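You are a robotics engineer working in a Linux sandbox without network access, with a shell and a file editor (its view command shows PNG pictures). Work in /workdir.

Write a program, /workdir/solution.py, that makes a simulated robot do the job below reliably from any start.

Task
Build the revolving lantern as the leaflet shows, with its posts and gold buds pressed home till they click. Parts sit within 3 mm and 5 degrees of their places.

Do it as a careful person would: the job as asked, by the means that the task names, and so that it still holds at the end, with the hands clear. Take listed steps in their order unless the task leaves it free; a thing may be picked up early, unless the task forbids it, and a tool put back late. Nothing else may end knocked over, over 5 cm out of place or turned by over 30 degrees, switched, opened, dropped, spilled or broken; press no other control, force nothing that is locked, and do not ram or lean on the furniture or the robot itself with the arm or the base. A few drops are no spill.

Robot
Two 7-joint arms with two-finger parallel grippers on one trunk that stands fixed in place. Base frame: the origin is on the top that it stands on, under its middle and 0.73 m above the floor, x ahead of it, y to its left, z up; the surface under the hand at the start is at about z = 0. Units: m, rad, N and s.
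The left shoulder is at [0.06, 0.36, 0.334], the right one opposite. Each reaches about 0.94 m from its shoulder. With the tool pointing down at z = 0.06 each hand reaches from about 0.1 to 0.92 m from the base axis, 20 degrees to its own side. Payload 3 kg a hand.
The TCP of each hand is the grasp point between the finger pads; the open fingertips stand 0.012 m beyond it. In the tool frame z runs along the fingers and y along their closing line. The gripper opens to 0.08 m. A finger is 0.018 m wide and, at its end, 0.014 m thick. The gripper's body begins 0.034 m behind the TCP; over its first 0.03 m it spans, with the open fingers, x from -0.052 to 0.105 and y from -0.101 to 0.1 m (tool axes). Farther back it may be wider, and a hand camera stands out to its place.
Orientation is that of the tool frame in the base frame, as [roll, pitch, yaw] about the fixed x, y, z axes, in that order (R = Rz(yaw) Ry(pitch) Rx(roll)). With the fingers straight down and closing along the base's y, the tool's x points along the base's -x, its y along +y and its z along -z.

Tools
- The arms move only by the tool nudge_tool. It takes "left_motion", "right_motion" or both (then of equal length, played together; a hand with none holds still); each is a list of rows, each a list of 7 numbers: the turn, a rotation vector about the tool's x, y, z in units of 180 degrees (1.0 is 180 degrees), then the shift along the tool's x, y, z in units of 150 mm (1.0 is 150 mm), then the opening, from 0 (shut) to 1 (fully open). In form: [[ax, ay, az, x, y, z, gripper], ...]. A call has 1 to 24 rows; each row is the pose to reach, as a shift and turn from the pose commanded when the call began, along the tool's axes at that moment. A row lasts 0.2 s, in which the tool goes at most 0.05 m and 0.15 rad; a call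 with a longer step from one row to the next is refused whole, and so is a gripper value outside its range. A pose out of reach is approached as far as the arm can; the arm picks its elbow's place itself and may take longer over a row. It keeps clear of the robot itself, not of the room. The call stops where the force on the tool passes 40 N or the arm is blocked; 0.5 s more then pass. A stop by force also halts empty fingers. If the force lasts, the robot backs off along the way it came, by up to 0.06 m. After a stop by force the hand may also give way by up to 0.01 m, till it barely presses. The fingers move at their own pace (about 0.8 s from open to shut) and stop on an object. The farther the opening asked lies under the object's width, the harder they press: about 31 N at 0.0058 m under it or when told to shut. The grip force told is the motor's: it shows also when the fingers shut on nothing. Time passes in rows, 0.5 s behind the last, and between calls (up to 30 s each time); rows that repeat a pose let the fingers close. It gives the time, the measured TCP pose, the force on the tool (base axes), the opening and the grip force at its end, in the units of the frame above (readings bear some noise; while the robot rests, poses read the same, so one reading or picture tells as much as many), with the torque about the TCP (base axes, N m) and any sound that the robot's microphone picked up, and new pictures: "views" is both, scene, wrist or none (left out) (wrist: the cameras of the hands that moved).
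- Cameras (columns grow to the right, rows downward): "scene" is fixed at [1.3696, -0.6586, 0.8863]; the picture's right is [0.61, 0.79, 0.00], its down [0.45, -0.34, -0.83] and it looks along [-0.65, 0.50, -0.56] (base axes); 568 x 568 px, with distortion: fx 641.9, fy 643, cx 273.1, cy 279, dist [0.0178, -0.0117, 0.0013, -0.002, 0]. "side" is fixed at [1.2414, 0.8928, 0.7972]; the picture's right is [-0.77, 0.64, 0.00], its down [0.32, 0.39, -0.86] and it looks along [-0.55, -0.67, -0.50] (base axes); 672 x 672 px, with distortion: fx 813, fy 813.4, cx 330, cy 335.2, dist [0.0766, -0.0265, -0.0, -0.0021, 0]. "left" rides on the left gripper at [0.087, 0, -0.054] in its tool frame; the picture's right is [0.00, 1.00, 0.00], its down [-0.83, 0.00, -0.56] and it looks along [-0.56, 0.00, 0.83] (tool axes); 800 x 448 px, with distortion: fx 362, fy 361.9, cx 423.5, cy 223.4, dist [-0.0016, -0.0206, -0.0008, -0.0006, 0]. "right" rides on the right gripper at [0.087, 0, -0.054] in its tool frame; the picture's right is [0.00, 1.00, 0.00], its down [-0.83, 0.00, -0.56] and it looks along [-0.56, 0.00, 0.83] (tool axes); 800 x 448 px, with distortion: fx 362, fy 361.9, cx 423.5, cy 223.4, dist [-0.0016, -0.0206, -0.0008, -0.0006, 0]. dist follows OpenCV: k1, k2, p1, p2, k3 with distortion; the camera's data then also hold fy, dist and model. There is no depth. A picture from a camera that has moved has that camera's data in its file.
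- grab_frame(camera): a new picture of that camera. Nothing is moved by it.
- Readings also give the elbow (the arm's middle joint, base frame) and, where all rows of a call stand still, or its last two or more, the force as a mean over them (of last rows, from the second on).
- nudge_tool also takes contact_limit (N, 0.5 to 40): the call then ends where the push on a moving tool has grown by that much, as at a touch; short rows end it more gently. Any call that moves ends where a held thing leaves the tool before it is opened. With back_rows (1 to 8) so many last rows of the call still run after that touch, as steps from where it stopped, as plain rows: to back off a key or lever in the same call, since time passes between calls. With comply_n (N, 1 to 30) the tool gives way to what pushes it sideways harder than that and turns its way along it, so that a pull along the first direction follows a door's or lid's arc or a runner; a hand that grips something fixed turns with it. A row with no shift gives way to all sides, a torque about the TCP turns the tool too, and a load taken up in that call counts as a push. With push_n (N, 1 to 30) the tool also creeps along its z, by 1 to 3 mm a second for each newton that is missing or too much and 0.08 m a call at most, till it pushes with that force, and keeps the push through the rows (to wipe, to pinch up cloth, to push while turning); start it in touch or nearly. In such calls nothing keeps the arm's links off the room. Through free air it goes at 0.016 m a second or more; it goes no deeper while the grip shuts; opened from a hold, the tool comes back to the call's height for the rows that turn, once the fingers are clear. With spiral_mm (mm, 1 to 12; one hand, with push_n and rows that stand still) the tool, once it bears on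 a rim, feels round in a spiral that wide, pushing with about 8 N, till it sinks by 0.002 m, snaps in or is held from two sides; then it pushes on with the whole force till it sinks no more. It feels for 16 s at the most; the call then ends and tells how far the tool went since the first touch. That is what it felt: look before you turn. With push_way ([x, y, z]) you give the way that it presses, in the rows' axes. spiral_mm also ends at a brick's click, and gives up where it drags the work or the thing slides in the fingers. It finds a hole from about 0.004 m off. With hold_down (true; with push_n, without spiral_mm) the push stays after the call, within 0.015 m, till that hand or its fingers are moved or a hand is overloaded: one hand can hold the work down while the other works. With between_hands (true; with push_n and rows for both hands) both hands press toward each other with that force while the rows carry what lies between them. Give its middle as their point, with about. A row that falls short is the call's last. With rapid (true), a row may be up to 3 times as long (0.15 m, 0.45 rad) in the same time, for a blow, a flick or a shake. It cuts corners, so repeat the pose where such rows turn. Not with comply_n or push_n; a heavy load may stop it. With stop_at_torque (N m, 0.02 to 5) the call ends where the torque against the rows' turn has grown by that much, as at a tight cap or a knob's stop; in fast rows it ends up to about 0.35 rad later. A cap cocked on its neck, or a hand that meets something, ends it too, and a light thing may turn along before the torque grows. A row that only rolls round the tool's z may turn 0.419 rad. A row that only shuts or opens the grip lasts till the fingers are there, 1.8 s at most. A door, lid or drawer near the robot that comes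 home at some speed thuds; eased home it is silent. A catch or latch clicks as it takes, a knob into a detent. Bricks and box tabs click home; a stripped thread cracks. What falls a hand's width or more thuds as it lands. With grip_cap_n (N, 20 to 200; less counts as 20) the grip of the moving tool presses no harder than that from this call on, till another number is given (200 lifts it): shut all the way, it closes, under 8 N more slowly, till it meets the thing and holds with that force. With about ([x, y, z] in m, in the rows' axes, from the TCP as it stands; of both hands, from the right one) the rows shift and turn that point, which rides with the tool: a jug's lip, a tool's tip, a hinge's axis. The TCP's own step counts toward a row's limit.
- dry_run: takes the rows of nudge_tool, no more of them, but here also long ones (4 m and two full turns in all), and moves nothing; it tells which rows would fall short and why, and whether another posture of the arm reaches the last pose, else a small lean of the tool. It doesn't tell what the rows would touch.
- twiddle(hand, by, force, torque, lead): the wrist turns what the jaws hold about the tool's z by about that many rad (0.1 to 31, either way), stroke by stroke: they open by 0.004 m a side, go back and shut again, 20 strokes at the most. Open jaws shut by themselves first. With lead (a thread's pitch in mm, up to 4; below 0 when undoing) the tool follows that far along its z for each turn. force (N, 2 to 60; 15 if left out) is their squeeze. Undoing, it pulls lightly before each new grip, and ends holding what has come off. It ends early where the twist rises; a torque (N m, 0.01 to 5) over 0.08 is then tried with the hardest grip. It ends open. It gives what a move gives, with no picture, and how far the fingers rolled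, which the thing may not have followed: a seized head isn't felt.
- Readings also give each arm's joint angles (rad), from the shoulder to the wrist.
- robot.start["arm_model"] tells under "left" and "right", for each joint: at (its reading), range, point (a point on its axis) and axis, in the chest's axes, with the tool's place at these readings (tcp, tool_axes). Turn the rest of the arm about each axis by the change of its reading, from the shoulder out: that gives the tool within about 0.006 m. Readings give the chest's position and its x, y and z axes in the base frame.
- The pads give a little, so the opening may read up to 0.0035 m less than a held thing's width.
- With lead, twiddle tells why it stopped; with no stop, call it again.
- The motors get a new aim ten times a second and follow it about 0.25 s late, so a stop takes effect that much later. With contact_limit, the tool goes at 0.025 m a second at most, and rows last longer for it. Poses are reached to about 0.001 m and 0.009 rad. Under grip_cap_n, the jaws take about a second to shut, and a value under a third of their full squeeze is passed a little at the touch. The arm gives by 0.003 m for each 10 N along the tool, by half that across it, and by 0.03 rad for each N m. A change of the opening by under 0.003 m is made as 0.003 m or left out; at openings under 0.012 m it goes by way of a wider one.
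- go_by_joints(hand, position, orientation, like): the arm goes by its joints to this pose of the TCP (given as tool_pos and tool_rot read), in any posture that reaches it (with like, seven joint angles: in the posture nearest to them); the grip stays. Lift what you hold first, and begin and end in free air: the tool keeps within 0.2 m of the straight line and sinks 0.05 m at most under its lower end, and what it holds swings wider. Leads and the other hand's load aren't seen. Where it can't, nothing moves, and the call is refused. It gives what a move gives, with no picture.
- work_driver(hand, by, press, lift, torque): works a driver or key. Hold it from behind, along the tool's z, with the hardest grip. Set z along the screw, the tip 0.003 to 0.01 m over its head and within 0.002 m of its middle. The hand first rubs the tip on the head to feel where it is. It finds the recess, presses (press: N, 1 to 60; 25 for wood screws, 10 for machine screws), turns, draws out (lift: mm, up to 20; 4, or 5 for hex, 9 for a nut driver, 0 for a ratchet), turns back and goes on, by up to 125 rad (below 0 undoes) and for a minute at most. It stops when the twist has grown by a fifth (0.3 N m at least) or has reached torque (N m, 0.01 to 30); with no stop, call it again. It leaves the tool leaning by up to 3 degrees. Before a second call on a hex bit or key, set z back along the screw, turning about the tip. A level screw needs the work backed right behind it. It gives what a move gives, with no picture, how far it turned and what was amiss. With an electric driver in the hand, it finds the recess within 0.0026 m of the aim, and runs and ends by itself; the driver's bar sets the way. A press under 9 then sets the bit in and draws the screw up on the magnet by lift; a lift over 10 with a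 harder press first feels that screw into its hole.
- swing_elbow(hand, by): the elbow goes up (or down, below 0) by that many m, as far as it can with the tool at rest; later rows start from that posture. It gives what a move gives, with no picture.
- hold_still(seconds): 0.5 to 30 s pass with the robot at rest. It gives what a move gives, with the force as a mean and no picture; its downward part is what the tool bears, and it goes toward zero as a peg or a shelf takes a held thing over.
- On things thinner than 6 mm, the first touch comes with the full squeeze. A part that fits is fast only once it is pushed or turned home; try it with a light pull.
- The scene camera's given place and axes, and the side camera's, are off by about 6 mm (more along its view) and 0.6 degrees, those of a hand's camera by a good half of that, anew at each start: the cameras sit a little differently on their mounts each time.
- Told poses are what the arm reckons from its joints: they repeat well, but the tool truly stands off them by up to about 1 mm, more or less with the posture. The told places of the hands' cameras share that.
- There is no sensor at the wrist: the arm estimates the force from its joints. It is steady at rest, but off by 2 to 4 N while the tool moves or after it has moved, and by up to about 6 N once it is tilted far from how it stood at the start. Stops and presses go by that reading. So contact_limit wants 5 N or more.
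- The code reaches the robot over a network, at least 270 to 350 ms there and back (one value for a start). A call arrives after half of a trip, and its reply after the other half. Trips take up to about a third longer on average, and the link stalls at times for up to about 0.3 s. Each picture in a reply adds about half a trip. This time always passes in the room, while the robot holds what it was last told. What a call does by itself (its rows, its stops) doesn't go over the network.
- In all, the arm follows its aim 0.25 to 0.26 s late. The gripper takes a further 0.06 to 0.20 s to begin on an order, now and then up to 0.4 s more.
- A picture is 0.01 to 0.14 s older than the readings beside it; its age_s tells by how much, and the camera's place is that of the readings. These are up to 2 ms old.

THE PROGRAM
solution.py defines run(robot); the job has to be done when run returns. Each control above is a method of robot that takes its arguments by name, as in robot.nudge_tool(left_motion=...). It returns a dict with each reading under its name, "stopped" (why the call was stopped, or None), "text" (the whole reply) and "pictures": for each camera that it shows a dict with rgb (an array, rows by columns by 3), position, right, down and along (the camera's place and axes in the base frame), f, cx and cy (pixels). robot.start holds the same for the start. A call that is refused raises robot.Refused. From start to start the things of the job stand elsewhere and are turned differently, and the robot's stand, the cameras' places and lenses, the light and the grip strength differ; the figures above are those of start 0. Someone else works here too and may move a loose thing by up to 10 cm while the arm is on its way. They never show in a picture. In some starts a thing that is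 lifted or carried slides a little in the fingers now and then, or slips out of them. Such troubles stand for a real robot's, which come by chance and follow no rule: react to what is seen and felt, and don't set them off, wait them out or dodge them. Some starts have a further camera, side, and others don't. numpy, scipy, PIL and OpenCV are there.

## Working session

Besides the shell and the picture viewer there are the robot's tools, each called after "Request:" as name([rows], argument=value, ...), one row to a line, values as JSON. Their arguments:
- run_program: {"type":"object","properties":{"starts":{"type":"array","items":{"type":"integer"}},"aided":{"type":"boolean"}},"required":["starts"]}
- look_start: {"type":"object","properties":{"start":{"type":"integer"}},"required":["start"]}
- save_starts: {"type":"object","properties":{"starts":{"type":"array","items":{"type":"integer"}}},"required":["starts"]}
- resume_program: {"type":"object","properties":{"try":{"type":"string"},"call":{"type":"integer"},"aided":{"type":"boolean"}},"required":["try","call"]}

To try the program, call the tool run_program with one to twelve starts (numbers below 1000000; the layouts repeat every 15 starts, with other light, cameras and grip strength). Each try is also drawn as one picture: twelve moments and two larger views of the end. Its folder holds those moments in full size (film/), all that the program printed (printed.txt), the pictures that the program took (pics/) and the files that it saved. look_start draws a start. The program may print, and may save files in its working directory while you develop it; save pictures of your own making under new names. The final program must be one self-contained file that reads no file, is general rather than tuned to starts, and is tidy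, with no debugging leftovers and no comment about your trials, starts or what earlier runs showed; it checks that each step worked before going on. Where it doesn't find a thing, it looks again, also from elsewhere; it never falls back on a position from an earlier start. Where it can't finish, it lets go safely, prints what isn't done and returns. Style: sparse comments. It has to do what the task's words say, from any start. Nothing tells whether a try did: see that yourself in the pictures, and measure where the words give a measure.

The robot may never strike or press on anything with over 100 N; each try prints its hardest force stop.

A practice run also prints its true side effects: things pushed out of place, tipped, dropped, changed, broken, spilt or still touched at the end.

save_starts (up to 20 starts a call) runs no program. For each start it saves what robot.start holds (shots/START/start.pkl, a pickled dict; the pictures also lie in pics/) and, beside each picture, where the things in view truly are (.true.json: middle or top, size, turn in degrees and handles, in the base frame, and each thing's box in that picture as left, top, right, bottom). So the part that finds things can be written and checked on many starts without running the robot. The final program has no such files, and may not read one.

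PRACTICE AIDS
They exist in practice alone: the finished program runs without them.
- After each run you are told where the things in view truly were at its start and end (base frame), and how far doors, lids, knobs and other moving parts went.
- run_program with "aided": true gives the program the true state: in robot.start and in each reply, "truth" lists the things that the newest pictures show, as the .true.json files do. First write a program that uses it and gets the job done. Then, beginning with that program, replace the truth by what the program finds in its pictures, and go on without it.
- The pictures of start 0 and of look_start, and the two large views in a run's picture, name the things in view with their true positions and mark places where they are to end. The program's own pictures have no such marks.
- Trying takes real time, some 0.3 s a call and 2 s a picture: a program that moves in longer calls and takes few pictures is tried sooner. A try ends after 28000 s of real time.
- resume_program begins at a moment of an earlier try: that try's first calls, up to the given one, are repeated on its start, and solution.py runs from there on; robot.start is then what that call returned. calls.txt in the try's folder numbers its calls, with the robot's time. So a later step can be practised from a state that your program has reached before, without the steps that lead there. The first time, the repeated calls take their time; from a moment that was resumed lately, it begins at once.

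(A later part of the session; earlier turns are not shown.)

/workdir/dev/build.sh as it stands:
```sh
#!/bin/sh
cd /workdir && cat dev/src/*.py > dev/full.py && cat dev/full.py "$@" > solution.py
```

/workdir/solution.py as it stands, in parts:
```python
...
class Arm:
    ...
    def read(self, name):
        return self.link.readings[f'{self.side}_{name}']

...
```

```bash
cd /workdir && dev/build.sh dev/dbg.py && cp -r dev/src dev/src_run018 && python3 -c "import ast;ast.parse(open('solution.py').read())" && df -h /workdir | tail -1; du -sh runs
```

```text
/dev/vda        252G  5.0G   77G   7% /
3.5G	runs
```

Request:
run_program(starts=[1020,1021,1022,1023,1024,1026,1027,1028,1029,1031,1032,1033], aided=true)

```text
start 1020: the program ran to its end; ended at 1393 s after 674 calls; force stops 0; side effects: none; picture: runs/018_start1020/film.png
truly, at the start (base frame, m): pivot lamp middle [0.437, -0.207, 0.068], turned 63.0 degrees; fish drum middle [0.659, 0.014, 0.061], turned 60.0 degrees; yellow screen middle [0.41, -0.417, 0.086], turned -180.0 degrees; yellow screen middle [0.41, -0.307, 0.086], turned -180.0 degrees; pink screen middle [0.41, -0.362, 0.086], turned -180.0 degrees; pink screen middle [0.41, -0.252, 0.086], turned -180.0 degrees; lantern top frame middle [0.517, 0.361, 0.029], turned -104.0 degrees; lantern post middle [0.55, -0.42, 0.102], turned 90.0 degrees; lantern post middle [0.55, -0.365, 0.102], turned 90.0 degrees; lantern post middle [0.55, -0.31, 0.102], turned 90.0 degrees; lantern post middle [0.55, -0.255, 0.102], turned 90.0 degrees; gold bud middle [0.472, 0.082, 0.023], turned -91.0 degrees; gold bud middle [0.51, 0.152, 0.023], turned -105.0 degrees; gold bud middle [0.425, 0.111, 0.023], turned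 107.0 degrees; gold bud middle [0.651, 0.223, 0.011], turned -154.0 degrees; lantern base middle [0.475, -0.045, 0.03], turned 90.0 degrees
truly, at the end (base frame, m): pivot lamp middle [0.474, -0.045, 0.096], turned 68.0 degrees; fish drum middle [0.474, -0.044, 0.123], turned 135.0 degrees; yellow screen middle [0.542, -0.045, 0.11], turned -89.0 degrees; yellow screen middle [0.406, -0.046, 0.11], turned -89.0 degrees; pink screen middle [0.474, 0.023, 0.11], turned -179.0 degrees; pink screen middle [0.475, -0.114, 0.11], turned -179.0 degrees; lantern top frame middle [0.475, -0.045, 0.199], turned -89.0 degrees; lantern post middle [0.541, 0.023, 0.114], turned 91.0 degrees; lantern post middle [0.405, 0.022, 0.114], turned 91.0 degrees; lantern post middle [0.407, -0.114, 0.114], turned 91.0 degrees; lantern post middle [0.543, -0.113, 0.114], turned 91.0 degrees; gold bud middle [0.405, 0.022, 0.206], turned 121.0 degrees; gold bud middle [0.407, -0.114, 0.206], turned 109.0 degrees; gold bud middle [0.543, -0.113, 0.206], turned 73.0 degrees; gold bud middle [0.541, 0.023, 0.206], turned 30.0 degrees; lime middle [0.42, -0.73, 0.111], turned 100.0 degrees
Trying again: the bud is not where it was.
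Trying again: the bud does not go in.
Trying again: the fingers met something at the bud.
Trying again: the fingers met something at the bud.
The lantern is built.

start 1021: the program ran to its end; ended at 1049 s after 475 calls; force stops 0; side effects: none; picture: runs/018_start1021/film.png
truly, at the start (base frame, m): pivot lamp middle [0.613, -0.076, 0.068], turned -132.0 degrees; fish drum middle [0.454, 0.211, 0.065], turned -170.0 degrees; yellow screen middle [0.41, -0.317, 0.086], turned -180.0 degrees; yellow screen middle [0.41, -0.207, 0.086], turned -180.0 degrees; pink screen middle [0.41, -0.262, 0.086], turned -180.0 degrees; pink screen middle [0.41, -0.152, 0.086], turned -180.0 degrees; lantern top frame middle [0.42, 0.385, 0.029], turned 90.0 degrees; lantern post middle [0.55, -0.32, 0.102], turned 90.0 degrees; lantern post middle [0.55, -0.265, 0.102], turned 90.0 degrees; lantern post middle [0.55, -0.21, 0.102], turned 90.0 degrees; lantern post middle [0.55, -0.155, 0.102], turned 90.0 degrees; gold bud middle [0.528, 0.452, 0.023], turned -40.0 degrees; gold bud middle [0.593, 0.109, 0.023], turned 167.0 degrees; gold bud middle [0.334, 0.272, 0.023], turned 153.0 degrees; gold bud middle [0.574, 0.301, 0.023], turned 29.0 degrees; lantern base middle [0.475, 0.055, 0.03], turned 90.0 degrees
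truly, at the end (base frame, m): pivot lamp middle [0.477, 0.056, 0.096], turned -158.0 degrees; fish drum middle [0.477, 0.056, 0.123], turned 173.0 degrees; yellow screen middle [0.545, 0.055, 0.11], turned -91.0 degrees; yellow screen middle [0.409, 0.058, 0.11], turned 89.0 degrees; pink screen middle [0.478, 0.124, 0.11], turned 179.0 degrees; pink screen middle [0.476, -0.011, 0.11], turned 179.0 degrees; lantern top frame middle [0.478, 0.056, 0.199], turned 89.0 degrees; lantern post middle [0.41, 0.125, 0.114], turned 179.0 degrees; lantern post middle [0.407, -0.01, 0.114], turned 89.0 degrees; lantern post middle [0.543, -0.013, 0.114], turned 89.0 degrees; lantern post middle [0.546, 0.123, 0.114], turned 89.0 degrees; gold bud middle [0.543, -0.013, 0.206], turned -121.0 degrees; gold bud middle [0.41, 0.125, 0.206], turned 88.0 degrees; gold bud middle [0.407, -0.011, 0.206], turned -90.0 degrees; gold bud middle [0.546, 0.123, 0.206], turned 58.0 degrees; lime middle [0.42, -0.63, 0.111], turned 100.0 degrees
Trying again: the top frame has slipped out.
The lantern is built.

start 1022: the program ran to its end; ended at 1877 s after 858 calls; force stops 0; side effects: none; picture: runs/018_start1022/film.png
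truly, at the start (base frame, m): pivot lamp middle [0.374, -0.166, 0.068], turned 173.0 degrees; fish drum middle [0.631, 0.085, 0.065], turned 14.0 degrees; yellow screen middle [0.41, -0.417, 0.086], turned -180.0 degrees; yellow screen middle [0.41, -0.307, 0.086], turned -180.0 degrees; pink screen middle [0.41, -0.362, 0.086], turned -180.0 degrees; pink screen middle [0.41, -0.252, 0.086], turned -180.0 degrees; lantern top frame middle [0.43, 0.249, 0.029], turned -172.0 degrees; lantern post middle [0.55, -0.42, 0.102], turned 90.0 degrees; lantern post middle [0.55, -0.365, 0.102], turned 90.0 degrees; lantern post middle [0.55, -0.31, 0.102], turned 90.0 degrees; lantern post middle [0.55, -0.255, 0.102], turned 90.0 degrees; gold bud middle [0.631, -0.113, 0.023], turned 162.0 degrees; gold bud middle [0.349, -0.034, 0.023], turned -179.0 degrees; gold bud middle [0.55, 0.088, 0.023], turned -16.0 degrees; gold bud middle [0.459, 0.08, 0.023], turned 5.0 degrees; lantern base middle [0.475, -0.045, 0.03], turned 90.0 degrees
truly, at the end (base frame, m): pivot lamp middle [0.474, -0.045, 0.096], turned 167.0 degrees; fish drum middle [0.474, -0.046, 0.123], turned 29.0 degrees; yellow screen middle [0.542, -0.044, 0.11], turned -89.0 degrees; yellow screen middle [0.406, -0.046, 0.11], turned 91.0 degrees; pink screen middle [0.473, 0.024, 0.11], turned -179.0 degrees; pink screen middle [0.475, -0.113, 0.11], turned -179.0 degrees; lantern top frame middle [0.474, -0.045, 0.199], turned -179.0 degrees; lantern post middle [0.407, -0.114, 0.114], turned -179.0 degrees; lantern post middle [0.543, -0.112, 0.114], turned 91.0 degrees; lantern post middle [0.541, 0.024, 0.114], turned 91.0 degrees; lantern post middle [0.405, 0.022, 0.114], turned 91.0 degrees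; gold bud middle [0.543, -0.112, 0.206], turned -27.0 degrees; gold bud middle [0.405, 0.022, 0.206], turned 90.0 degrees; gold bud middle [0.541, 0.024, 0.206], turned 60.0 degrees; gold bud middle [0.473, 0.022, 0.205], turned 107.0 degrees; lime middle [0.42, -0.73, 0.111], turned 100.0 degrees
Trying again: the bud is not where it was.
Trying again: no bud is within reach.
Trying again: no bud is within reach.
Trying again: no bud is within reach.
Trying again: no bud is within reach.
Trying again: no bud is within reach.
Trying again: no bud is within reach.
Trying again: no bud is within reach.
Trying again: no bud is within reach.
Stopped: the bud could not be placed. Not placed: 1 x bud

start 1023: the program ran to its end; ended at 1099 s after 515 calls; force stops 0; side effects: none; picture: runs/018_start1023/film.png
truly, at the start (base frame, m): pivot lamp middle [0.402, -0.47, 0.018], turned -2.0 degrees; fish drum middle [0.416, 0.218, 0.065], turned 85.0 degrees; yellow screen middle [0.41, -0.317, 0.086], turned -180.0 degrees; yellow screen middle [0.41, -0.207, 0.086], turned -180.0 degrees; pink screen middle [0.41, -0.262, 0.086], turned -180.0 degrees; pink screen middle [0.41, -0.152, 0.086], turned -180.0 degrees; lantern top frame middle [0.42, 0.385, 0.029], turned 90.0 degrees; lantern post middle [0.55, -0.32, 0.102], turned 90.0 degrees; lantern post middle [0.55, -0.265, 0.102], turned 90.0 degrees; lantern post middle [0.55, -0.21, 0.102], turned 90.0 degrees; lantern post middle [0.55, -0.155, 0.102], turned 90.0 degrees; gold bud middle [0.597, 0.105, 0.023], turned 169.0 degrees; gold bud middle [0.603, 0.339, 0.023], turned -110.0 degrees; gold bud middle [0.592, 0.264, 0.023], turned -50.0 degrees; gold bud middle [0.549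, 0.223, 0.023], turned -64.0 degrees; lantern base middle [0.475, 0.055, 0.03], turned 90.0 degrees
truly, at the end (base frame, m): pivot lamp middle [0.474, 0.055, 0.096], turned -113.0 degrees; fish drum middle [0.473, 0.055, 0.123], turned 10.0 degrees; yellow screen middle [0.542, 0.055, 0.11], turned -90.0 degrees; yellow screen middle [0.407, 0.055, 0.11], turned 90.0 degrees; pink screen middle [0.474, 0.123, 0.11], turned 180.0 degrees; pink screen middle [0.473, -0.013, 0.11], turned 180.0 degrees; lantern top frame middle [0.474, 0.055, 0.199], turned 90.0 degrees; lantern post middle [0.407, 0.123, 0.114], turned 90.0 degrees; lantern post middle [0.542, -0.013, 0.114], turned 90.0 degrees; lantern post middle [0.543, 0.123, 0.114], turned 90.0 degrees; lantern post middle [0.406, -0.013, 0.114], turned 90.0 degrees; gold bud middle [0.407, 0.123, 0.206], turned 122.0 degrees; gold bud middle [0.543, 0.123, 0.206], turned 58.0 degrees; gold bud middle [0.542, -0.013, 0.206], turned -122.0 degrees; gold bud middle [0.406, -0.013, 0.206], turned -121.0 degrees; lime middle [0.42, -0.63, 0.111], turned 100.0 degrees
Trying again: the drum is not where it was.
The lantern is built.

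start 1024: the program ran to its end; ended at 1261 s after 587 calls; force stops 0; side effects: lantern bud1 on the floor; picture: runs/018_start1024/film.png
truly, at the start (base frame, m): pivot lamp middle [0.505, -0.575, 0.012], turned 179.0 degrees; fish drum middle [0.583, 0.112, 0.065], turned -71.0 degrees; yellow screen middle [0.41, -0.417, 0.086], turned -180.0 degrees; yellow screen middle [0.41, -0.307, 0.086], turned -180.0 degrees; pink screen middle [0.41, -0.362, 0.086], turned -180.0 degrees; pink screen middle [0.41, -0.252, 0.086], turned -180.0 degrees; lantern top frame middle [0.42, 0.285, 0.029], turned 90.0 degrees; lantern post middle [0.55, -0.42, 0.102], turned 90.0 degrees; lantern post middle [0.55, -0.365, 0.102], turned 90.0 degrees; lantern post middle [0.55, -0.31, 0.102], turned 90.0 degrees; lantern post middle [0.55, -0.255, 0.102], turned 90.0 degrees; gold bud middle [0.649, -0.083, 0.011], turned 41.0 degrees; gold bud middle [0.478, 0.067, 0.023], turned -161.0 degrees; gold bud middle [0.586, 0.224, 0.023], turned -4.0 degrees; gold bud middle [0.42, 0.143, 0.023], turned -55.0 degrees; lantern base middle [0.475, -0.045, 0.03], turned 90.0 degrees
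truly, at the end (base frame, m): pivot lamp middle [0.476, -0.045, 0.096], turned 158.0 degrees; fish drum middle [0.476, -0.045, 0.123], turned -71.0 degrees; yellow screen middle [0.407, -0.045, 0.11], turned -90.0 degrees; yellow screen middle [0.544, -0.045, 0.11], turned -90.0 degrees; pink screen middle [0.475, 0.023, 0.11], turned -180.0 degrees; pink screen middle [0.477, -0.113, 0.11], turned -179.0 degrees; lantern top frame middle [0.476, -0.045, 0.199], turned 91.0 degrees; lantern post middle [0.408, -0.114, 0.114], turned 91.0 degrees; lantern post middle [0.544, -0.113, 0.114], turned 91.0 degrees; lantern post middle [0.543, 0.023, 0.114], turned 91.0 degrees; lantern post middle [0.407, 0.022, 0.114], turned 91.0 degrees; gold bud middle [0.407, 0.022, 0.206], turned 121.0 degrees; gold bud middle [1.513, 0.06, -0.719], turned -173.0 degrees; gold bud middle [0.544, -0.113, 0.206], turned 73.0 degrees; gold bud middle [0.543, 0.023, 0.206], turned 107.0 degrees; lime middle [0.42, -0.73, 0.111], turned 100.0 degrees
Trying again: the bud has slipped out.
Trying again: there is no room round the bud.
Trying again: the bud is not where it was.
Trying again: there is no room round the bud.
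Trying again: the bud is not where it was.
Trying again: no bud is within reach.
Trying again: no bud is within reach.
Trying again: no bud is within reach.
Trying again: no bud is within reach.
Trying again: no bud is within reach.
Trying again: no bud is within reach.
Trying again: no bud is within reach.
Trying again: no bud is within reach.
Stopped: the bud could not be placed. Not placed: 1 x bud

start 1026: the program ran to its end; ended at 1138 s after 536 calls; force stops 0; side effects: none; picture: runs/018_start1026/film.png
truly, at the start (base frame, m): pivot lamp middle [0.569, 0.247, 0.068], turned -76.0 degrees; fish drum middle [0.418, 0.312, 0.065], turned -88.0 degrees; yellow screen middle [0.41, -0.267, 0.086], turned -180.0 degrees; yellow screen middle [0.41, -0.157, 0.086], turned -180.0 degrees; pink screen middle [0.41, -0.212, 0.086], turned -180.0 degrees; pink screen middle [0.41, -0.102, 0.086], turned -180.0 degrees; lantern top frame middle [0.425, 0.466, 0.029], turned -98.0 degrees; lantern post middle [0.55, -0.27, 0.102], turned 90.0 degrees; lantern post middle [0.55, -0.215, 0.102], turned 90.0 degrees; lantern post middle [0.55, -0.16, 0.102], turned 90.0 degrees; lantern post middle [0.55, -0.105, 0.102], turned 90.0 degrees; gold bud middle [0.335, 0.198, 0.024], turned 0.0 degrees; gold bud middle [0.594, 0.291, 0.023], turned -139.0 degrees; gold bud middle [0.515, 0.305, 0.023], turned 159.0 degrees; gold bud middle [0.518, 0.238, 0.023], turned 129.0 degrees; lantern base middle [0.475, 0.105, 0.03], turned 90.0 degrees
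truly, at the end (base frame, m): pivot lamp middle [0.476, 0.105, 0.096], turned -69.0 degrees; fish drum middle [0.476, 0.105, 0.123], turned -104.0 degrees; yellow screen middle [0.543, 0.104, 0.11], turned -91.0 degrees; yellow screen middle [0.408, 0.107, 0.11], turned -91.0 degrees; pink screen middle [0.478, 0.173, 0.11], turned 179.0 degrees; pink screen middle [0.475, 0.038, 0.11], turned 179.0 degrees; lantern top frame middle [0.475, 0.106, 0.199], turned 89.0 degrees; lantern post middle [0.409, 0.175, 0.114], turned 179.0 degrees; lantern post middle [0.542, 0.036, 0.114], turned 89.0 degrees; lantern post middle [0.545, 0.172, 0.114], turned 89.0 degrees; lantern post middle [0.406, 0.039, 0.114], turned 89.0 degrees; gold bud middle [0.542, 0.036, 0.206], turned -72.0 degrees; gold bud middle [0.409, 0.175, 0.206], turned 120.0 degrees; gold bud middle [0.406, 0.039, 0.206], turned -109.0 degrees; gold bud middle [0.545, 0.172, 0.206], turned 59.0 degrees; lime middle [0.42, -0.58, 0.111], turned 100.0 degrees
Trying again: the left arm has no clear way.
Trying again: the top frame has slipped out.
The lantern is built.

start 1027: the program ran to its end; ended at 1252 s after 603 calls; force stops 0; side effects: none; picture: runs/018_start1027/film.png
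truly, at the start (base frame, m): pivot lamp middle [0.615, -0.076, 0.068], turned 143.0 degrees; fish drum middle [0.407, 0.104, 0.065], turned -1.0 degrees; yellow screen middle [0.41, -0.417, 0.086], turned -180.0 degrees; yellow screen middle [0.41, -0.307, 0.086], turned -180.0 degrees; pink screen middle [0.41, -0.362, 0.086], turned -180.0 degrees; pink screen middle [0.41, -0.252, 0.086], turned -180.0 degrees; lantern top frame middle [0.427, 0.317, 0.029], turned 163.0 degrees; lantern post middle [0.55, -0.42, 0.102], turned 90.0 degrees; lantern post middle [0.55, -0.365, 0.102], turned 90.0 degrees; lantern post middle [0.55, -0.31, 0.102], turned 90.0 degrees; lantern post middle [0.55, -0.255, 0.102], turned 90.0 degrees; gold bud middle [0.6, 0.148, 0.023], turned -89.0 degrees; gold bud middle [0.6, 0.05, 0.023], turned 170.0 degrees; gold bud middle [0.466, 0.179, 0.023], turned 64.0 degrees; gold bud middle [0.688, 0.215, 0.011], turned 118.0 degrees; lantern base middle [0.475, -0.045, 0.03], turned 90.0 degrees
truly, at the end (base frame, m): pivot lamp middle [0.473, -0.048, 0.096], turned 67.0 degrees; fish drum middle [0.473, -0.048, 0.123], turned -17.0 degrees; yellow screen middle [0.405, -0.046, 0.11], turned -91.0 degrees; yellow screen middle [0.541, -0.048, 0.11], turned -91.0 degrees; pink screen middle [0.474, 0.021, 0.11], turned 179.0 degrees; pink screen middle [0.472, -0.115, 0.11], turned 179.0 degrees; lantern top frame middle [0.473, -0.047, 0.199], turned 179.0 degrees; lantern post middle [0.404, -0.114, 0.114], turned 179.0 degrees; lantern post middle [0.54, -0.116, 0.114], turned 89.0 degrees; lantern post middle [0.542, 0.02, 0.114], turned 90.0 degrees; lantern post middle [0.406, 0.022, 0.114], turned 89.0 degrees; gold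 bud middle [0.542, 0.02, 0.206], turned 59.0 degrees; gold bud middle [0.54, -0.116, 0.206], turned 108.0 degrees; gold bud middle [0.406, 0.022, 0.206], turned 88.0 degrees; gold bud middle [0.404, -0.114, 0.207], turned -42.0 degrees; lime middle [0.42, -0.73, 0.111], turned 100.0 degrees
Trying again: the bud does not go in.
On putting it down: nudge_tool was refused: row 1 steps farther than a row can; nothing moved.
On putting it down: the bud had to be let go.
Trying again: no bud is within reach.
Trying again: no bud is within reach.
Trying again: no bud is within reach.
Trying again: no bud is within reach.
Trying again: no bud is within reach.
Trying again: no bud is within reach.
Trying again: no bud is within reach.
Stopped: the bud could not be placed. Not placed: 1 x bud

start 1028: the program ran to its end; ended at 2274 s after 1030 calls; force stops 0; side effects: none; picture: runs/018_start1028/film.png
truly, at the start (base frame, m): pivot lamp middle [0.617, -0.206, 0.068], turned 68.0 degrees; fish drum middle [0.653, 0.204, 0.062], turned 163.0 degrees; yellow screen middle [0.41, -0.417, 0.086], turned -180.0 degrees; yellow screen middle [0.41, -0.307, 0.086], turned -180.0 degrees; pink screen middle [0.41, -0.362, 0.086], turned -180.0 degrees; pink screen middle [0.41, -0.252, 0.086], turned -180.0 degrees; lantern top frame middle [0.436, 0.321, 0.029], turned -97.0 degrees; lantern post middle [0.55, -0.42, 0.102], turned 90.0 degrees; lantern post middle [0.55, -0.365, 0.102], turned 90.0 degrees; lantern post middle [0.55, -0.31, 0.102], turned 90.0 degrees; lantern post middle [0.55, -0.255, 0.102], turned 90.0 degrees; gold bud middle [0.499, 0.118, 0.023], turned -120.0 degrees; gold bud middle [0.658, 0.009, 0.01], turned 5.0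 degrees; gold bud middle [0.446, 0.129, 0.023], turned 85.0 degrees; gold bud middle [0.342, 0.141, 0.023], turned -23.0 degrees; lantern base middle [0.475, -0.045, 0.03], turned 90.0 degrees
truly, at the end (base frame, m): pivot lamp middle [0.475, -0.046, 0.096], turned 68.0 degrees; fish drum middle [0.476, -0.046, 0.123], turned -121.0 degrees; yellow screen middle [0.544, -0.045, 0.11], turned -89.0 degrees; yellow screen middle [0.408, -0.046, 0.11], turned 91.0 degrees; pink screen middle [0.474, 0.022, 0.11], turned -179.0 degrees; pink screen middle [0.476, -0.113, 0.11], turned -179.0 degrees; lantern top frame middle [0.476, -0.046, 0.199], turned -89.0 degrees; lantern post middle [0.543, 0.023, 0.114], turned 91.0 degrees; lantern post middle [0.407, 0.021, 0.114], turned 91.0 degrees; lantern post middle [0.408, -0.115, 0.114], turned 90.0 degrees; lantern post middle [0.544, -0.113, 0.114], turned 91.0 degrees; gold bud middle [0.543, 0.023, 0.206], turned 92.0 degrees; gold bud middle [0.544, -0.113, 0.206], turned -116.0 degrees; gold bud middle [0.407, 0.021, 0.206], turned 90.0 degrees; gold bud middle [0.474, 0.018, 0.205], turned 107.0 degrees; lime middle [0.42, -0.73, 0.111], turned 100.0 degrees
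Trying again: the bud is not where it was.
Trying again: no bud is within reach.
Trying again: no bud is within reach.
Trying again: no bud is within reach.
Trying again: no bud is within reach.
Trying again: no bud is within reach.
Trying again: no bud is within reach.
Trying again: no bud is within reach.
Trying again: no bud is within reach.
Stopped: the bud could not be placed. Not placed: 1 x bud

start 1029: the program ran to its end; ended at 1084 s after 497 calls; force stops 0; side effects: none; picture: runs/018_start1029/film.png
truly, at the start (base frame, m): pivot lamp middle [0.602, -0.182, 0.068], turned 73.0 degrees; fish drum middle [0.439, 0.277, 0.065], turned 84.0 degrees; yellow screen middle [0.41, -0.267, 0.086], turned -180.0 degrees; yellow screen middle [0.41, -0.157, 0.086], turned -180.0 degrees; pink screen middle [0.41, -0.212, 0.086], turned -180.0 degrees; pink screen middle [0.41, -0.102, 0.086], turned -180.0 degrees; lantern top frame middle [0.42, 0.435, 0.029], turned 90.0 degrees; lantern post middle [0.55, -0.27, 0.102], turned 90.0 degrees; lantern post middle [0.55, -0.215, 0.102], turned 90.0 degrees; lantern post middle [0.55, -0.16, 0.102], turned 90.0 degrees; lantern post middle [0.55, -0.105, 0.102], turned 90.0 degrees; gold bud middle [0.651, -0.068, 0.011], turned 104.0 degrees; gold bud middle [0.59, 0.103, 0.023], turned 140.0 degrees; gold bud middle [0.63, 0.467, 0.023], turned 1.0 degrees; gold bud middle [0.62, 0.316, 0.023], turned -109.0 degrees; lantern base middle [0.475, 0.105, 0.03], turned 90.0 degrees
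truly, at the end (base frame, m): pivot lamp middle [0.479, 0.109, 0.096], turned 109.0 degrees; fish drum middle [0.479, 0.109, 0.123], turned 79.0 degrees; yellow screen middle [0.547, 0.104, 0.11], turned -93.0 degrees; yellow screen middle [0.411, 0.113, 0.11], turned -94.0 degrees; pink screen middle [0.484, 0.177, 0.11], turned 176.0 degrees; pink screen middle [0.474, 0.041, 0.11], turned 176.0 degrees; lantern top frame middle [0.479, 0.109, 0.199], turned 86.0 degrees; lantern post middle [0.415, 0.181, 0.114], turned 176.0 degrees; lantern post middle [0.407, 0.045, 0.114], turned 86.0 degrees; lantern post middle [0.543, 0.036, 0.114], turned 87.0 degrees; lantern post middle [0.551, 0.172, 0.114], turned 87.0 degrees; gold bud middle [0.543, 0.036, 0.206], turned 109.0 degrees; gold bud middle [0.415, 0.181, 0.206], turned 118.0 degrees; gold bud middle [0.551, 0.172, 0.206], turned 55.0 degrees; gold bud middle [0.407, 0.045, 0.206], turned -110.0 degrees; lime middle [0.42, -0.58, 0.111], turned 100.0 degrees
Trying again: the fingers met something at the bud.
Trying again: the fingers met something at the bud.
The lantern is built.

start 1031: the program ran to its end; ended at 1001 s after 486 calls; force stops 0; side effects: none; picture: runs/018_start1031/film.png
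truly, at the start (base frame, m): pivot lamp middle [0.355, -0.006, 0.068], turned -6.0 degrees; fish drum middle [0.383, 0.23, 0.065], turned -179.0 degrees; yellow screen middle [0.41, -0.317, 0.086], turned -180.0 degrees; yellow screen middle [0.41, -0.207, 0.086], turned -180.0 degrees; pink screen middle [0.41, -0.262, 0.086], turned -180.0 degrees; pink screen middle [0.41, -0.152, 0.086], turned -180.0 degrees; lantern top frame middle [0.42, 0.385, 0.029], turned 90.0 degrees; lantern post middle [0.55, -0.32, 0.102], turned 90.0 degrees; lantern post middle [0.55, -0.265, 0.102], turned 90.0 degrees; lantern post middle [0.55, -0.21, 0.102], turned 90.0 degrees; lantern post middle [0.55, -0.155, 0.102], turned 90.0 degrees; gold bud middle [0.651, 0.386, 0.011], turned -109.0 degrees; gold bud middle [0.62, 0.304, 0.023], turned 179.0 degrees; gold bud middle [0.605, 0.017, 0.023], turned 47.0 degrees; gold bud middle [0.475, 0.264, 0.023], turned -180.0 degrees; lantern base middle [0.475, 0.055, 0.03], turned 90.0 degrees
truly, at the end (base frame, m): pivot lamp middle [0.476, 0.056, 0.096], turned 124.0 degrees; fish drum middle [0.476, 0.056, 0.123], turned 168.0 degrees; yellow screen middle [0.544, 0.057, 0.11], turned -89.0 degrees; yellow screen middle [0.408, 0.055, 0.11], turned 90.0 degrees; pink screen middle [0.475, 0.123, 0.11], turned -179.0 degrees; pink screen middle [0.476, -0.012, 0.11], turned -179.0 degrees; lantern top frame middle [0.475, 0.055, 0.199], turned 91.0 degrees; lantern post middle [0.407, 0.123, 0.114], turned -180.0 degrees; lantern post middle [0.408, -0.013, 0.114], turned 91.0 degrees; lantern post middle [0.544, -0.012, 0.114], turned 91.0 degrees; lantern post middle [0.543, 0.124, 0.114], turned 91.0 degrees;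 gold bud middle [0.408, -0.013, 0.206], turned -164.0 degrees; gold bud middle [0.544, -0.012, 0.206], turned -121.0 degrees; gold bud middle [0.407, 0.123, 0.206], turned 122.0 degrees; gold bud middle [0.543, 0.124, 0.206], turned 91.0 degrees; lime middle [0.42, -0.63, 0.111], turned 100.0 degrees
Trying again: there is no room round the lamp.
Trying again: there is no room round the lamp.
The lantern is built.

start 1032: the program ran to its end; ended at 1031 s after 475 calls; force stops 0; side effects: none; picture: runs/018_start1032/film.png
truly, at the start (base frame, m): pivot lamp middle [0.6, -0.076, 0.068], turned 122.0 degrees; fish drum middle [0.438, 0.225, 0.065], turned 134.0 degrees; yellow screen middle [0.41, -0.317, 0.086], turned -180.0 degrees; yellow screen middle [0.41, -0.207, 0.086], turned -180.0 degrees; pink screen middle [0.41, -0.262, 0.086], turned -180.0 degrees; pink screen middle [0.41, -0.152, 0.086], turned -180.0 degrees; lantern top frame middle [0.457, 0.431, 0.029], turned 107.0 degrees; lantern post middle [0.55, -0.32, 0.102], turned 90.0 degrees; lantern post middle [0.55, -0.265, 0.102], turned 90.0 degrees; lantern post middle [0.55, -0.21, 0.102], turned 90.0 degrees; lantern post middle [0.55, -0.155, 0.102], turned 90.0 degrees; gold bud middle [0.611, 0.416, 0.023], turned 156.0 degrees; gold bud middle [0.605, 0.282, 0.023], turned -141.0 degrees; gold bud middle [0.611, -0.004, 0.023], turned 81.0 degrees; gold bud middle [0.682, 0.157, 0.011], turned -9.0 degrees; lantern base middle [0.475, 0.055, 0.03], turned 90.0 degrees
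truly, at the end (base frame, m): pivot lamp middle [0.473, 0.058, 0.096], turned 113.0 degrees; fish drum middle [0.474, 0.057, 0.123], turned 135.0 degrees; yellow screen middle [0.541, 0.059, 0.11], turned -89.0 degrees; yellow screen middle [0.405, 0.056, 0.11], turned 91.0 degrees; pink screen middle [0.472, 0.125, 0.11], turned -179.0 degrees; pink screen middle [0.475, -0.011, 0.11], turned -179.0 degrees; lantern top frame middle [0.473, 0.057, 0.199], turned 91.0 degrees; lantern post middle [0.404, 0.124, 0.114], turned -179.0 degrees; lantern post middle [0.54, 0.127, 0.114], turned 92.0 degrees; lantern post middle [0.407, -0.012, 0.114], turned 91.0 degrees; lantern post middle [0.542, -0.009, 0.114], turned 91.0 degrees; gold bud middle [0.407, -0.012, 0.206], turned -119.0 degrees; gold bud middle [0.542, -0.009, 0.206], turned -119.0 degrees; gold bud middle [0.54, 0.127, 0.206], turned 59.0 degrees; gold bud middle [0.404, 0.124, 0.206], turned -59.0 degrees; lime middle [0.42, -0.63, 0.111], turned 100.0 degrees
The lantern is built.

start 1033: the program ran to its end; ended at 603 s after 265 calls; force stops 0; side effects: none; picture: runs/018_start1033/film.png
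truly, at the start (base frame, m): pivot lamp middle [0.6, -0.12, 0.068], turned -48.0 degrees; fish drum middle [0.434, 0.216, 0.065], turned 88.0 degrees; yellow screen middle [0.41, -0.317, 0.086], turned -180.0 degrees; yellow screen middle [0.41, -0.207, 0.086], turned -180.0 degrees; pink screen middle [0.41, -0.262, 0.086], turned -180.0 degrees; pink screen middle [0.41, -0.152, 0.086], turned -180.0 degrees; lantern top frame middle [0.601, 0.397, 0.029], turned -176.0 degrees; lantern post middle [0.55, -0.32, 0.102], turned 90.0 degrees; lantern post middle [0.55, -0.265, 0.102], turned 90.0 degrees; lantern post middle [0.55, -0.21, 0.102], turned 90.0 degrees; lantern post middle [0.55, -0.155, 0.102], turned 90.0 degrees; gold bud middle [0.447, 0.353, 0.023], turned -39.0 degrees; gold bud middle [0.614, -0.049, 0.023], turned -2.0 degrees; gold bud middle [0.622, 0.21, 0.023], turned 21.0 degrees; gold bud middle [0.295, 0.304, 0.011], turned -82.0 degrees; lantern base middle [0.475, 0.055, 0.03], turned 90.0 degrees
truly, at the end (base frame, m): pivot lamp middle [0.6, -0.12, 0.068], turned -48.0 degrees; fish drum middle [0.434, 0.219, 0.065], turned 88.0 degrees; yellow screen middle [0.41, -0.317, 0.086], turned 180.0 degrees; yellow screen middle [0.41, -0.207, 0.086], turned 180.0 degrees; pink screen middle [0.41, -0.262, 0.086], turned 180.0 degrees; pink screen middle [0.41, -0.152, 0.086], turned 180.0 degrees; lantern top frame middle [0.601, 0.397, 0.029], turned -176.0 degrees; lantern post middle [0.349, 0.159, 0.02], turned 168.0 degrees; lantern post middle [0.543, 0.123, 0.114], turned 90.0 degrees; lantern post middle [0.407, 0.123, 0.114], turned 90.0 degrees; lantern post middle [0.543, -0.013, 0.114], turned 90.0 degrees; gold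 bud middle [0.447, 0.353, 0.023], turned -39.0 degrees; gold bud middle [0.373, 0.394, 0.023], turned 134.0 degrees; gold bud middle [0.551, 0.255, 0.023], turned 47.0 degrees; gold bud middle [0.429, 0.457, 0.022], turned -156.0 degrees; lime middle [0.42, -0.63, 0.111], turned 100.0 degrees
Trying again: the post has slipped out.
Trying again: no post is within reach.
Trying again: no post is within reach.
Trying again: no post is within reach.
Trying again: no post is within reach.
Trying again: no post is within reach.
Trying again: no post is within reach.
Trying again: no post is within reach.
Trying again: no post is within reach.
Stopped: the post could not be placed. Not placed: 1 x post, 1 x lamp, 1 x drum, 2 x yellow screen, 2 x pink screen, 1 x top frame, 4 x bud
```

```bash
cd /workdir; grep -v "nudge_tool\|track_lantern" runs/018_start1022/log.txt | awk '$1>430' | cut -c1-170 | head -70
```

```text
 435  915.5 105.4   insert -> share 0.24 moved [-0.9 -3.9  2.2] 0.2deg
 435  915.5 107.7 shift bud left cost 7.1 pick([590.3 213.3  29.1] y-90 l0) place([473.   26.8 203.6] y91 l90)
 441  929.7 107.9   track_part -> share 0.68 moved [ 0.8  0.7 -0.1] 2.9deg ERR [ 1.1 -0.5  0.1] tilt 90.0/90.0
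 443  933.2 108.0   track_part -> share 0.70 moved [-0.4 -0.5 -0.8] 2.5deg ERR [ 0.7 -1.   0.1] tilt 90.0/90.0
 448  942.2 108.1   track_load -> slip [0.1 0.2 0.6] [-0.  0.  0.] open 20.3 ERR [ 0.7 -0.9 -0.4] tilt 89.8/90.0 foot [119.8 243.6  42.5]
 453  952.2 108.2   track_load -> slip [ 0.  -0.1  0.6] [0. 0. 0.] open 20.3 ERR [ 0.2  0.3 -0.5] tilt 0.2/2.0 foot [ -0.   65.4 190.4]
 457  961.5 109.3 insert bud right cost 5.5 pick([473.4  20.2 205. ] y90 l0) place([ 542.9 -112.2  205.8] y91 l0)
 458  963.8 109.3 park left
 462  972.2 109.4   track_part -> share 0.49 moved [ 1.   1.1 -0. ] 18.6deg ERR [1.5 0.3 2.3] tilt 18.6/0.0
 464  975.7 109.5   ! track_part the bud is not where it was
 464  975.7 109.5   ! insert the bud is not where it was
 464  975.7 109.5 free_hands 
 464  975.7 109.5 search ['bud']
 465  977.4 109.5 park right
 532 1130.4 122.9   search -> [1]
 532 1130.4 123.4 shift bud left cost 7.3 pick([350.   95.1  28.9] y180 l15) place([473.   26.6 205.1] y-89 l75)
 536 1142.4 123.6   track_part -> share 0.72 moved [ 0.3  0.5 -0.2] 2.7deg ERR [-0.6  0.6  0.1] tilt 90.0/90.0
 538 1145.9 123.7   track_part -> share 0.73 moved [-0.4 -0.9 -2.1] 3.3deg ERR [-1.  -0.3  0.1] tilt 90.0/90.0
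 543 1154.8 123.8   track_load -> slip [0.3 0.3 0.9] [-0.  0.  0.] open 20.3 ERR [ 0.  -0.2 -0.6] tilt 89.8/90.0 foot [-106.9  140.9   42. ]
 548 1164.8 124.0   track_load -> slip [0.  0.1 1.2] [-0.  0. -0.] open 20.3 ERR [ 0.4 -0.5  0.1] tilt 0.2/1.0 foot [  0.2  64.7 190. ]
 552 1171.4 124.9 insert bud right cost 3.8 pick([473.8  20.9 230.9] y135 l0) place([ 542.9 -112.2  205.8] y1 l0)
 553 1173.8 124.9 park left
 557 1181.7 125.0   track_part -> share 0.44 moved [-0.7  0.7 -0.1] 3.1deg ERR [ 0.1 -0.4  0.8] tilt 0.0/0.0
 559 1185.2 125.1   track_part -> share 0.47 moved [-0.1  0.7 -0.3] 1.6deg ERR [-0.   0.3  0.5] tilt 0.0/0.0
 564 1193.8 125.2   track_load -> slip [-0.1 -0.3  0. ] [-0.  0. -0.] open 20.5 ERR [-0.1  0.4  0.4] tilt 0.1/1.0 foot [ -0.3  67.7 235.3]
 567 1202.1 126.4   track_load -> slip [-0.1 -0.3  0. ] [-0.  0. -0.] open 20.5 ERR [ 0.2 -0.4 -0. ] tilt 0.2/2.0 foot [ 68.1 -68.2 182.1]
 569 1205.9 127.7   track_load -> slip [ 0.3 -0.1  1. ] [-0.  0. -0.] open 20.5 ERR [ 0.3  0.1 -0.9] tilt 0.4/1.0 foot [ 67.1 -67.7 171.1]
 572 1211.0 128.8   track_load -> slip [ 0.1 -0.1  1.2] [ 0.  0. -0.] open 20.5 ERR [ 0.7 -0.2 -1.2] tilt 0.4/1.0 foot [ 68.3 -68.3 170.7]
 577 1221.5 128.9   insert -> share 0.16 moved [2.1 0.2 6.3] 0.3deg
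 577 1221.5 128.9 search ['bud']
 578 1222.9 128.9 park right
 632 1348.3 138.2   search -> [1]
 632 1348.3 138.2 free_hands 
 632 1348.3 138.2 search ['bud']
 688 1477.6 147.5   search -> [1]
 688 1477.6 147.5 free_hands 
 688 1477.6 147.5 search ['bud']
 744 1607.8 157.2   search -> [1]
 744 1607.8 157.2 free_hands 
 744 1607.8 157.2 search ['bud']
 800 1738.3 167.2   search -> [1]
 800 1738.3 167.2 free_hands 
 800 1738.3 167.2 search ['bud']
 856 1867.9 177.0   search -> [0]
 856 1867.9 177.1 free_hands 
 856 1867.9 177.1 free_hands 
 856 1867.9 177.2 free_hands 
 856 1867.9 177.3 free_hands 
 856 1867.9 177.3 free_hands 
 856 1867.9 177.3 park left
 857 1874.3 177.3 park right
```

```bash
cd /workdir && f(){ grep -n "$2" runs/018_start$1/log.txt | head -${5:-1} | tail -1 | cut -d: -f1 | while read n; do sed -n "$((n-$3)),$((n+$4))p" runs/018_start$1/log.txt | cut -c1-190; done; echo; }; f 1028 "! track_part" 7 0; f 1024 "slipped" 7 22; f 1033 "slipped" 8 8
```

```text
 450  948.2 110.3       nudge_tool left lim 8 pos [590.3 316.2  29.5] F [ 1.  -3.3  0.2] open 0.0342  []
 453  953.1 110.4   track_load -> slip [-0.2  0.3 -0.6] [-0. -0.  0.] open 20.2 ERR [0.2 1.1 0.9] tilt 90.1/90.0 foot [128.2 370.9  43.3]
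 458  962.3 110.5   track_load -> slip [-0.2  0.   0.1] [-0.  0.  0.] open 20.2 ERR [ 0.2  0.7 -0.2] tilt 0.3/1.0 foot [ -0.5  65.2 190.1]
 460  968.5 110.5       nudge_tool left lim 6 pos [475.3  27.5 203.9] F [-1.3 -4.1  0.7] open 0.0202 stopped in row 21 (left hand): the force on the tool changed by as much as was asked; the
 462  971.5 111.4 insert bud right cost 5.3 pick([475.3  21.1 205. ] y90 l0) place([ 543.6 -112.9  205.3] y90 l0)
 463  973.6 111.4 park left
 467  982.0 111.5   track_part -> share 0.43 moved [-0.7 -0.1 -0.1] 2.7deg ERR [-0.4 -0.   0. ] tilt 0.0/0.0
 469  985.4 111.6   ! track_part the bud is not where it was

  87  202.8  31.1       nudge_tool left lim 6 pos [415.2 -40.6  96.6] F [ 1.9  1.1 -0.3] open 0.0148 stopped in row 18 (left hand): the force on the tool changed by as much as was asked; the
  89  205.9  36.3 shift bud left cost 13.7 pick([476.2  74.5  27.8] y-110 l15) place([583.4 316.6  27.8] y-38 l15)
  95  223.0  36.5   track_part -> share 0.88 moved [ 0.9 -0.6 -0.1] 3.0deg ERR [0.2 0.3 0.1] tilt 90.0/90.0
  97  226.5  36.6   track_part -> share 0.88 moved [0.3 0.2 0.4] 2.7deg ERR [0.4 0.6 0.1] tilt 90.0/90.0
  99  230.6  36.6       nudge_tool left lim 8 pos [477.4  74.   27.8] F [ 1.4  0.4 -0.3] open 0.0358  []
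 102  235.3  36.7   track_load -> slip [-0.1  0.8 -0.4] [-0.1 -0.3 -0. ] open 26.8 ERR [1.2 0.2 0.4] tilt 90.1/90.0 foot [  0.  125.7  43.7]
 105  241.2  36.7       nudge_tool left lim None pos [582.9 316.7  87.5] F [ 0.9 -0.9 -2.7] open 0.0 stopped in row 8 (left hand): the held thing left the tool; the commanded pose is now the
 105  241.2  36.7   ! shift the bud has slipped out
 105  241.2  36.7 free_hands 
 105  241.2  36.7 search ['bud']
 106  243.3  36.7       nudge_tool left lim None pos [582.8 316.7  87.2] F [ 0.9  0.1 -3.1] open 0.08  ['heard: thud, thud, thud']
 117  263.4  38.8   search -> [0]
 117  263.4  42.4 shift bud left cost 14.0 pick([649.5 -85.3  15. ] y0 l0) place([587.5 317.4  27. ] y-131 l0)
 121  279.2  42.5   track_part -> share 0.72 moved [ 0.6 -0.1 -0. ] 3.4deg ERR [0.9 0.6 0.1] tilt 90.0/90.0
 123  282.6  42.6   track_part -> share 0.73 moved [-0.1  0.1  0.3] 1.8deg ERR [0.7 0.7 0.1] tilt 90.0/90.0
 125  286.8  42.6       nudge_tool left lim 8 pos [650.  -85.5  14.5] F [ 0.  -0.6 -0.6] open 0.0372  []
 128  291.5  42.7   track_load -> slip [ 0.2 -0.1  1.1] [ 0. -0. -0.] open 27.6 ERR [ 1.5 -0.1 -0.9] tilt 90.1/91.0 foot [185.2 -48.9  30.4]
 133  307.0  42.7       nudge_tool left lim 6 pos [587.  317.8  26.5] F [-1.4 -1.2 -0.4] open 0.0276 stopped in row 21 (left hand): the force on the tool changed by as much as was asked; the
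 135  310.1  46.8 insert post right cost 3.5 pick([ 549.8 -254.   162.6] y88 l0) place([406.3  23.6 172.8] y90 l0)
 138  319.3  47.0   track_part -> share 0.56 moved [-0.3  0.  -0.5] 0.4deg ERR [-0.6  1.   1.1] tilt 0.2/0.0
 140  322.9  47.1   track_part -> share 0.65 moved [-0.3 -0.3  0.9] 1.0deg ERR [-0.9  0.7  1.9] tilt 0.1/0.0
 142  327.1  47.1       nudge_tool right lim 8 pos [ 549.1 -253.9  163.3] F [ 1.2 -0.5  0.8] open 0.0356  []
 145  331.9  47.3   track_load -> slip [-0.4  0.8  0. ] [0.1 0.3 0.1] open 16.0 ERR [-0.6  1.   1.4] tilt 0.3/0.0 foot [  74.1 -211.1   35.7]
 151  343.6  47.5   track_lantern -> share 0.87 moved [-0.4 -0.   0.1] 0.0deg ERR [-1.   0.6  9.8] tilt 0.0/0.0 yaw -0.02
 151  343.6  47.7   track_load -> slip [ 0.5  0.9 -0.4] [0.2 0.  0.2] open 16.0 ERR [-1.3 -0.2  1.4] tilt 0.1/0.0 foot [-68.1  67.2  21.5]
 152  345.7  47.7       nudge_tool right lim 10 pos [406.9  24.2 197.2] F [1.  2.  2.6] open 0.016  []
 153  346.8  47.9   track_lantern -> share 0.85 moved [-0.2 -0.2 -0.3] 0.0deg ERR [-1.2  0.4  9.6] tilt 0.0/0.0 yaw -0.03
 153  346.8  48.1   track_load -> slip [ 1.2  0.8 -0.8] [ 0.1 -0.2  0.2] open 16.0 ERR [-0.6 -1.1  2.4] tilt 0.2/0.0 foot [-67.4  67.8  10.8]
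 154  350.7  48.1       nudge_tool right lim 7 pos [406.6  25.  176.3] F [0.2 1.  5.3] open 0.016  []
 155  352.7  48.1       nudge_tool right lim 36 pos [406.7  24.8 175. ] F [-2.7 -2.4 25.2] open 0.016  ['heard: snap']

  95  227.5  51.4   track_load -> slip [ 0.1 -0.2  1. ] [ 0.  -0.2 -0. ] open 30.6 ERR [-0.   0.1 -0.9] tilt 89.8/90.0 foot [151.6 140.3  42.4]
  98  236.5  51.4       nudge_tool left lim 6 pos [548.  251.3  26.9] F [ 0.  -1.3  2.2] open 0.0306 stopped in row 21 (left hand): the force on the tool changed by as much as was asked; the
 100  240.1  58.6 insert post right cost 4.0 pick([ 550.4 -320.5  162.4] y92 l0) place([407.4 122.6 172.7] y-180 l0)
 103  253.2  58.7   track_part -> share 0.73 moved [-0.1  0.6 -0.4] 1.7deg ERR [0.3 0.4 1. ] tilt 0.6/0.0
 105  256.7  58.9   track_part -> share 0.78 moved [-0.4 -0.7  1. ] 0.6deg ERR [-0.1 -0.3  2. ] tilt 0.3/0.0
 107  260.9  58.9       nudge_tool right lim 8 pos [ 550.2 -320.   162.6] F [ 0.7 -1.  -1.9] open 0.0359  []
 110  265.6  59.0   track_load -> slip [-0.2  0.4  0.1] [0.1 0.4 0.1] open 16.1 ERR [-0.2 -0.4  2.3] tilt 0.6/0.0 foot [  74.6 -375.8   36.6]
 114  273.5  59.1       go_by_joints right lim None pos [417.1 111.9 359.3] F [-0.2 -1.  -3.3] open 0.0 stopped (right hand): the held thing left the tool; the commanded pose is now the meas
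 114  273.5  59.1   ! cross the post has slipped out
 114  273.5  59.1   ! insert the post has slipped out
 114  273.5  59.1 free_hands 
 114  273.5  59.1 search ['post']
 115  275.4  59.1 park right
 181  427.5  66.3   search -> [1]
 181  427.5  66.6 insert post right cost 4.1 pick([ 550.3 -210.2  162.6] y94 l1) place([407.4 122.6 172.7] y90 l0)
 184  434.6  66.8   track_part -> share 0.56 moved [ 0.4 -0.2 -0.4] 2.6deg ERR [0.4 0.1 1.2] tilt 0.5/0.0
 186  438.1  66.9   track_part -> share 0.69 moved [-0.4 -0.5  0.8] 1.2deg ERR [ 0.  -0.4  2. ] tilt 0.2/0.0
```

```bash
cd /workdir && grep -h "slipped" -B3 runs/018_start102[16]/log.txt | cut -c1-170 | head -20; for s in 1020 1027 1029; do echo == $s; grep -n "  ! \|REFUSED" runs/018_start$s/log.txt | cut -c1-150; done
```

```text
 329  733.1  73.3       nudge_tool left lim 8 pos [420.7 384.9  36.4] F [-0.7  0.7 -2.1] open 0.041  []
 332  738.3  73.5   track_load -> slip [ 0.3  0.1 -0.1] [-0.1 -0.  -0. ] open 21.1 ERR [ 0.1 -0.7 -0. ] tilt 0.1/0.0 foot [-53.6 330.3  31.8]
 334  742.3  73.6       nudge_tool left lim None pos [420.2 385.1 167.2] F [-0.5  0.6 -2.6] open 0.0 stopped in row 3 (left hand): the held thing left the tool; the comma
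 334  742.3  73.6   ! cross the top frame has slipped out
 334  742.3  73.6   ! insert the top frame has slipped out
--
 378  815.3  90.1       nudge_tool left lim 8 pos [426.1 466.4  35.9] F [-1.  -0.1  0.5] open 0.0409  []
 381  820.1  90.3   track_load -> slip [-0.   0.1  0.1] [0.3 0.1 0.1] open 21.0 ERR [ 1.   0.2 -0.2] tilt 0.4/0.0 foot [-49.5 362.1  32.2]
 383  824.3  90.4       nudge_tool left lim None pos [426.  466.  153.1] F [ 1.1  1.  -0.6] open 0.0 stopped in row 2 (left hand): the held thing left the tool; the comma
 383  824.3  90.4   ! cross the top frame has slipped out
 383  824.3  90.4   ! insert the top frame has slipped out
== 1020
99: 216  464.0  61.4   ! cross the right arm has no clear way
223: 400  849.4  92.8   ! track_part the bud is not where it was
224: 400  849.4  92.8   ! insert the bud is not where it was
229: 413  879.6  96.4   ! cross the left arm has no clear way
333: 530 1098.0 134.5   ! insert the bud does not go in
340: 548 1137.2 135.7   ! insert the fingers met something at the bud
356: 573 1186.3 140.9   ! cross the left arm has no clear way
357: 573 1186.3 141.1   ! cross the left arm has no clear way
358: 573 1186.3 141.2   ! cross the left arm has no clear way
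383: 626 1293.7 146.5   ! shift the fingers met something at the bud
386: 627 1295.6 147.4   ! cross the left arm has no clear way
387: 627 1295.6 147.5   ! cross the left arm has no clear way
388: 627 1295.6 147.5   ! cross the left arm has no clear way
== 1027
242: 440  932.2  91.7    REFUSED go_by_joints was refused: it found no way there; nothing moved
243: 441  933.8  91.8    REFUSED go_by_joints was refused: it found no way there; nothing moved
372: 561 1160.9 136.7   ! insert the bud does not go in
374: 561 1160.9 136.8    REFUSED nudge_tool was refused: row 1 steps farther than a row can; nothing moved
375: 561 1160.9 136.8   ! cross nudge_tool was refused: row 1 steps farther than a row can; nothing moved
== 1029
11:  65  160.7  38.3   ! cross the left arm has no clear way
227: 413  899.7  88.0   ! insert the fingers met something at the bud
233: 421  915.8  89.0   ! insert the fingers met something at the bud
236: 422  919.9  92.1   ! cross the left arm has no clear way
237: 422  919.9  92.1   ! cross the left arm has no clear way
238: 422  919.9  92.1   ! cross the left arm has no clear way
239: 422  919.9  92.1   ! cross the left arm has no clear way
```

```bash
cd /workdir && for d in runs/01[678]_start*; do awk -v d=$d '/ (insert|shift) [a-z]/ && !/!/ {kind=$5" "$6} /lim 8 pos/ {g=$0; sub(/.*pos/,"",g); sub(/F .*/,"",g); t=$2} /left the tool/ {p=$0; sub(/.*pos/,"",p); sub(/F .*/,"",p); print d, kind, "grasp",g, "lost",p, $4, "dt", $2-t}' $d/log.txt; done | cut -c6-150
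```

```text
017_start1007 bud left grasp  [ 631.8 -112.    26.7]  lost  [ 631.6 -111.5  166.3]  go_by_joints dt 7.7
017_start1007 yellow screen grasp  [ 411.  -414.5  147.8]  lost  [ 410.5 -414.8  188.8]  nudge_tool dt 3.4
017_start1009 bud left grasp  [650.2 -86.9  15.2]  lost  [598.3  24.2 178.5]  go_by_joints dt 9.5
017_start1010 bud left grasp  [661.4 194.5  16. ]  lost  [455.3 261.4 168.1]  go_by_joints dt 11.5
017_start1010 bud left grasp  [460.8 281.1  27.8]  lost  [461.  280.8  76.1]  nudge_tool dt 3.3
017_start1013 bud left grasp  [443.7 128.2  27. ]  lost  [442.6 139.3 166.8]  go_by_joints dt 9.4
018_start1021 top frame grasp  [420.7 384.9  36.4]  lost e is now the measured one [] nudge_tool dt 9.2
018_start1024 bud left grasp  [477.4  74.   27.8]  lost e is now the measured one ['heard: thud'] nudge_tool dt 10.6
018_start1026 top frame grasp  [426.1 466.4  35.9]  lost e is now the measured one [] nudge_tool dt 9
018_start1033 post right grasp  [ 550.2 -320.   162.6]  lost e is now the measured one ['heard: thud, thud'] go_by_joints dt 12.6
```

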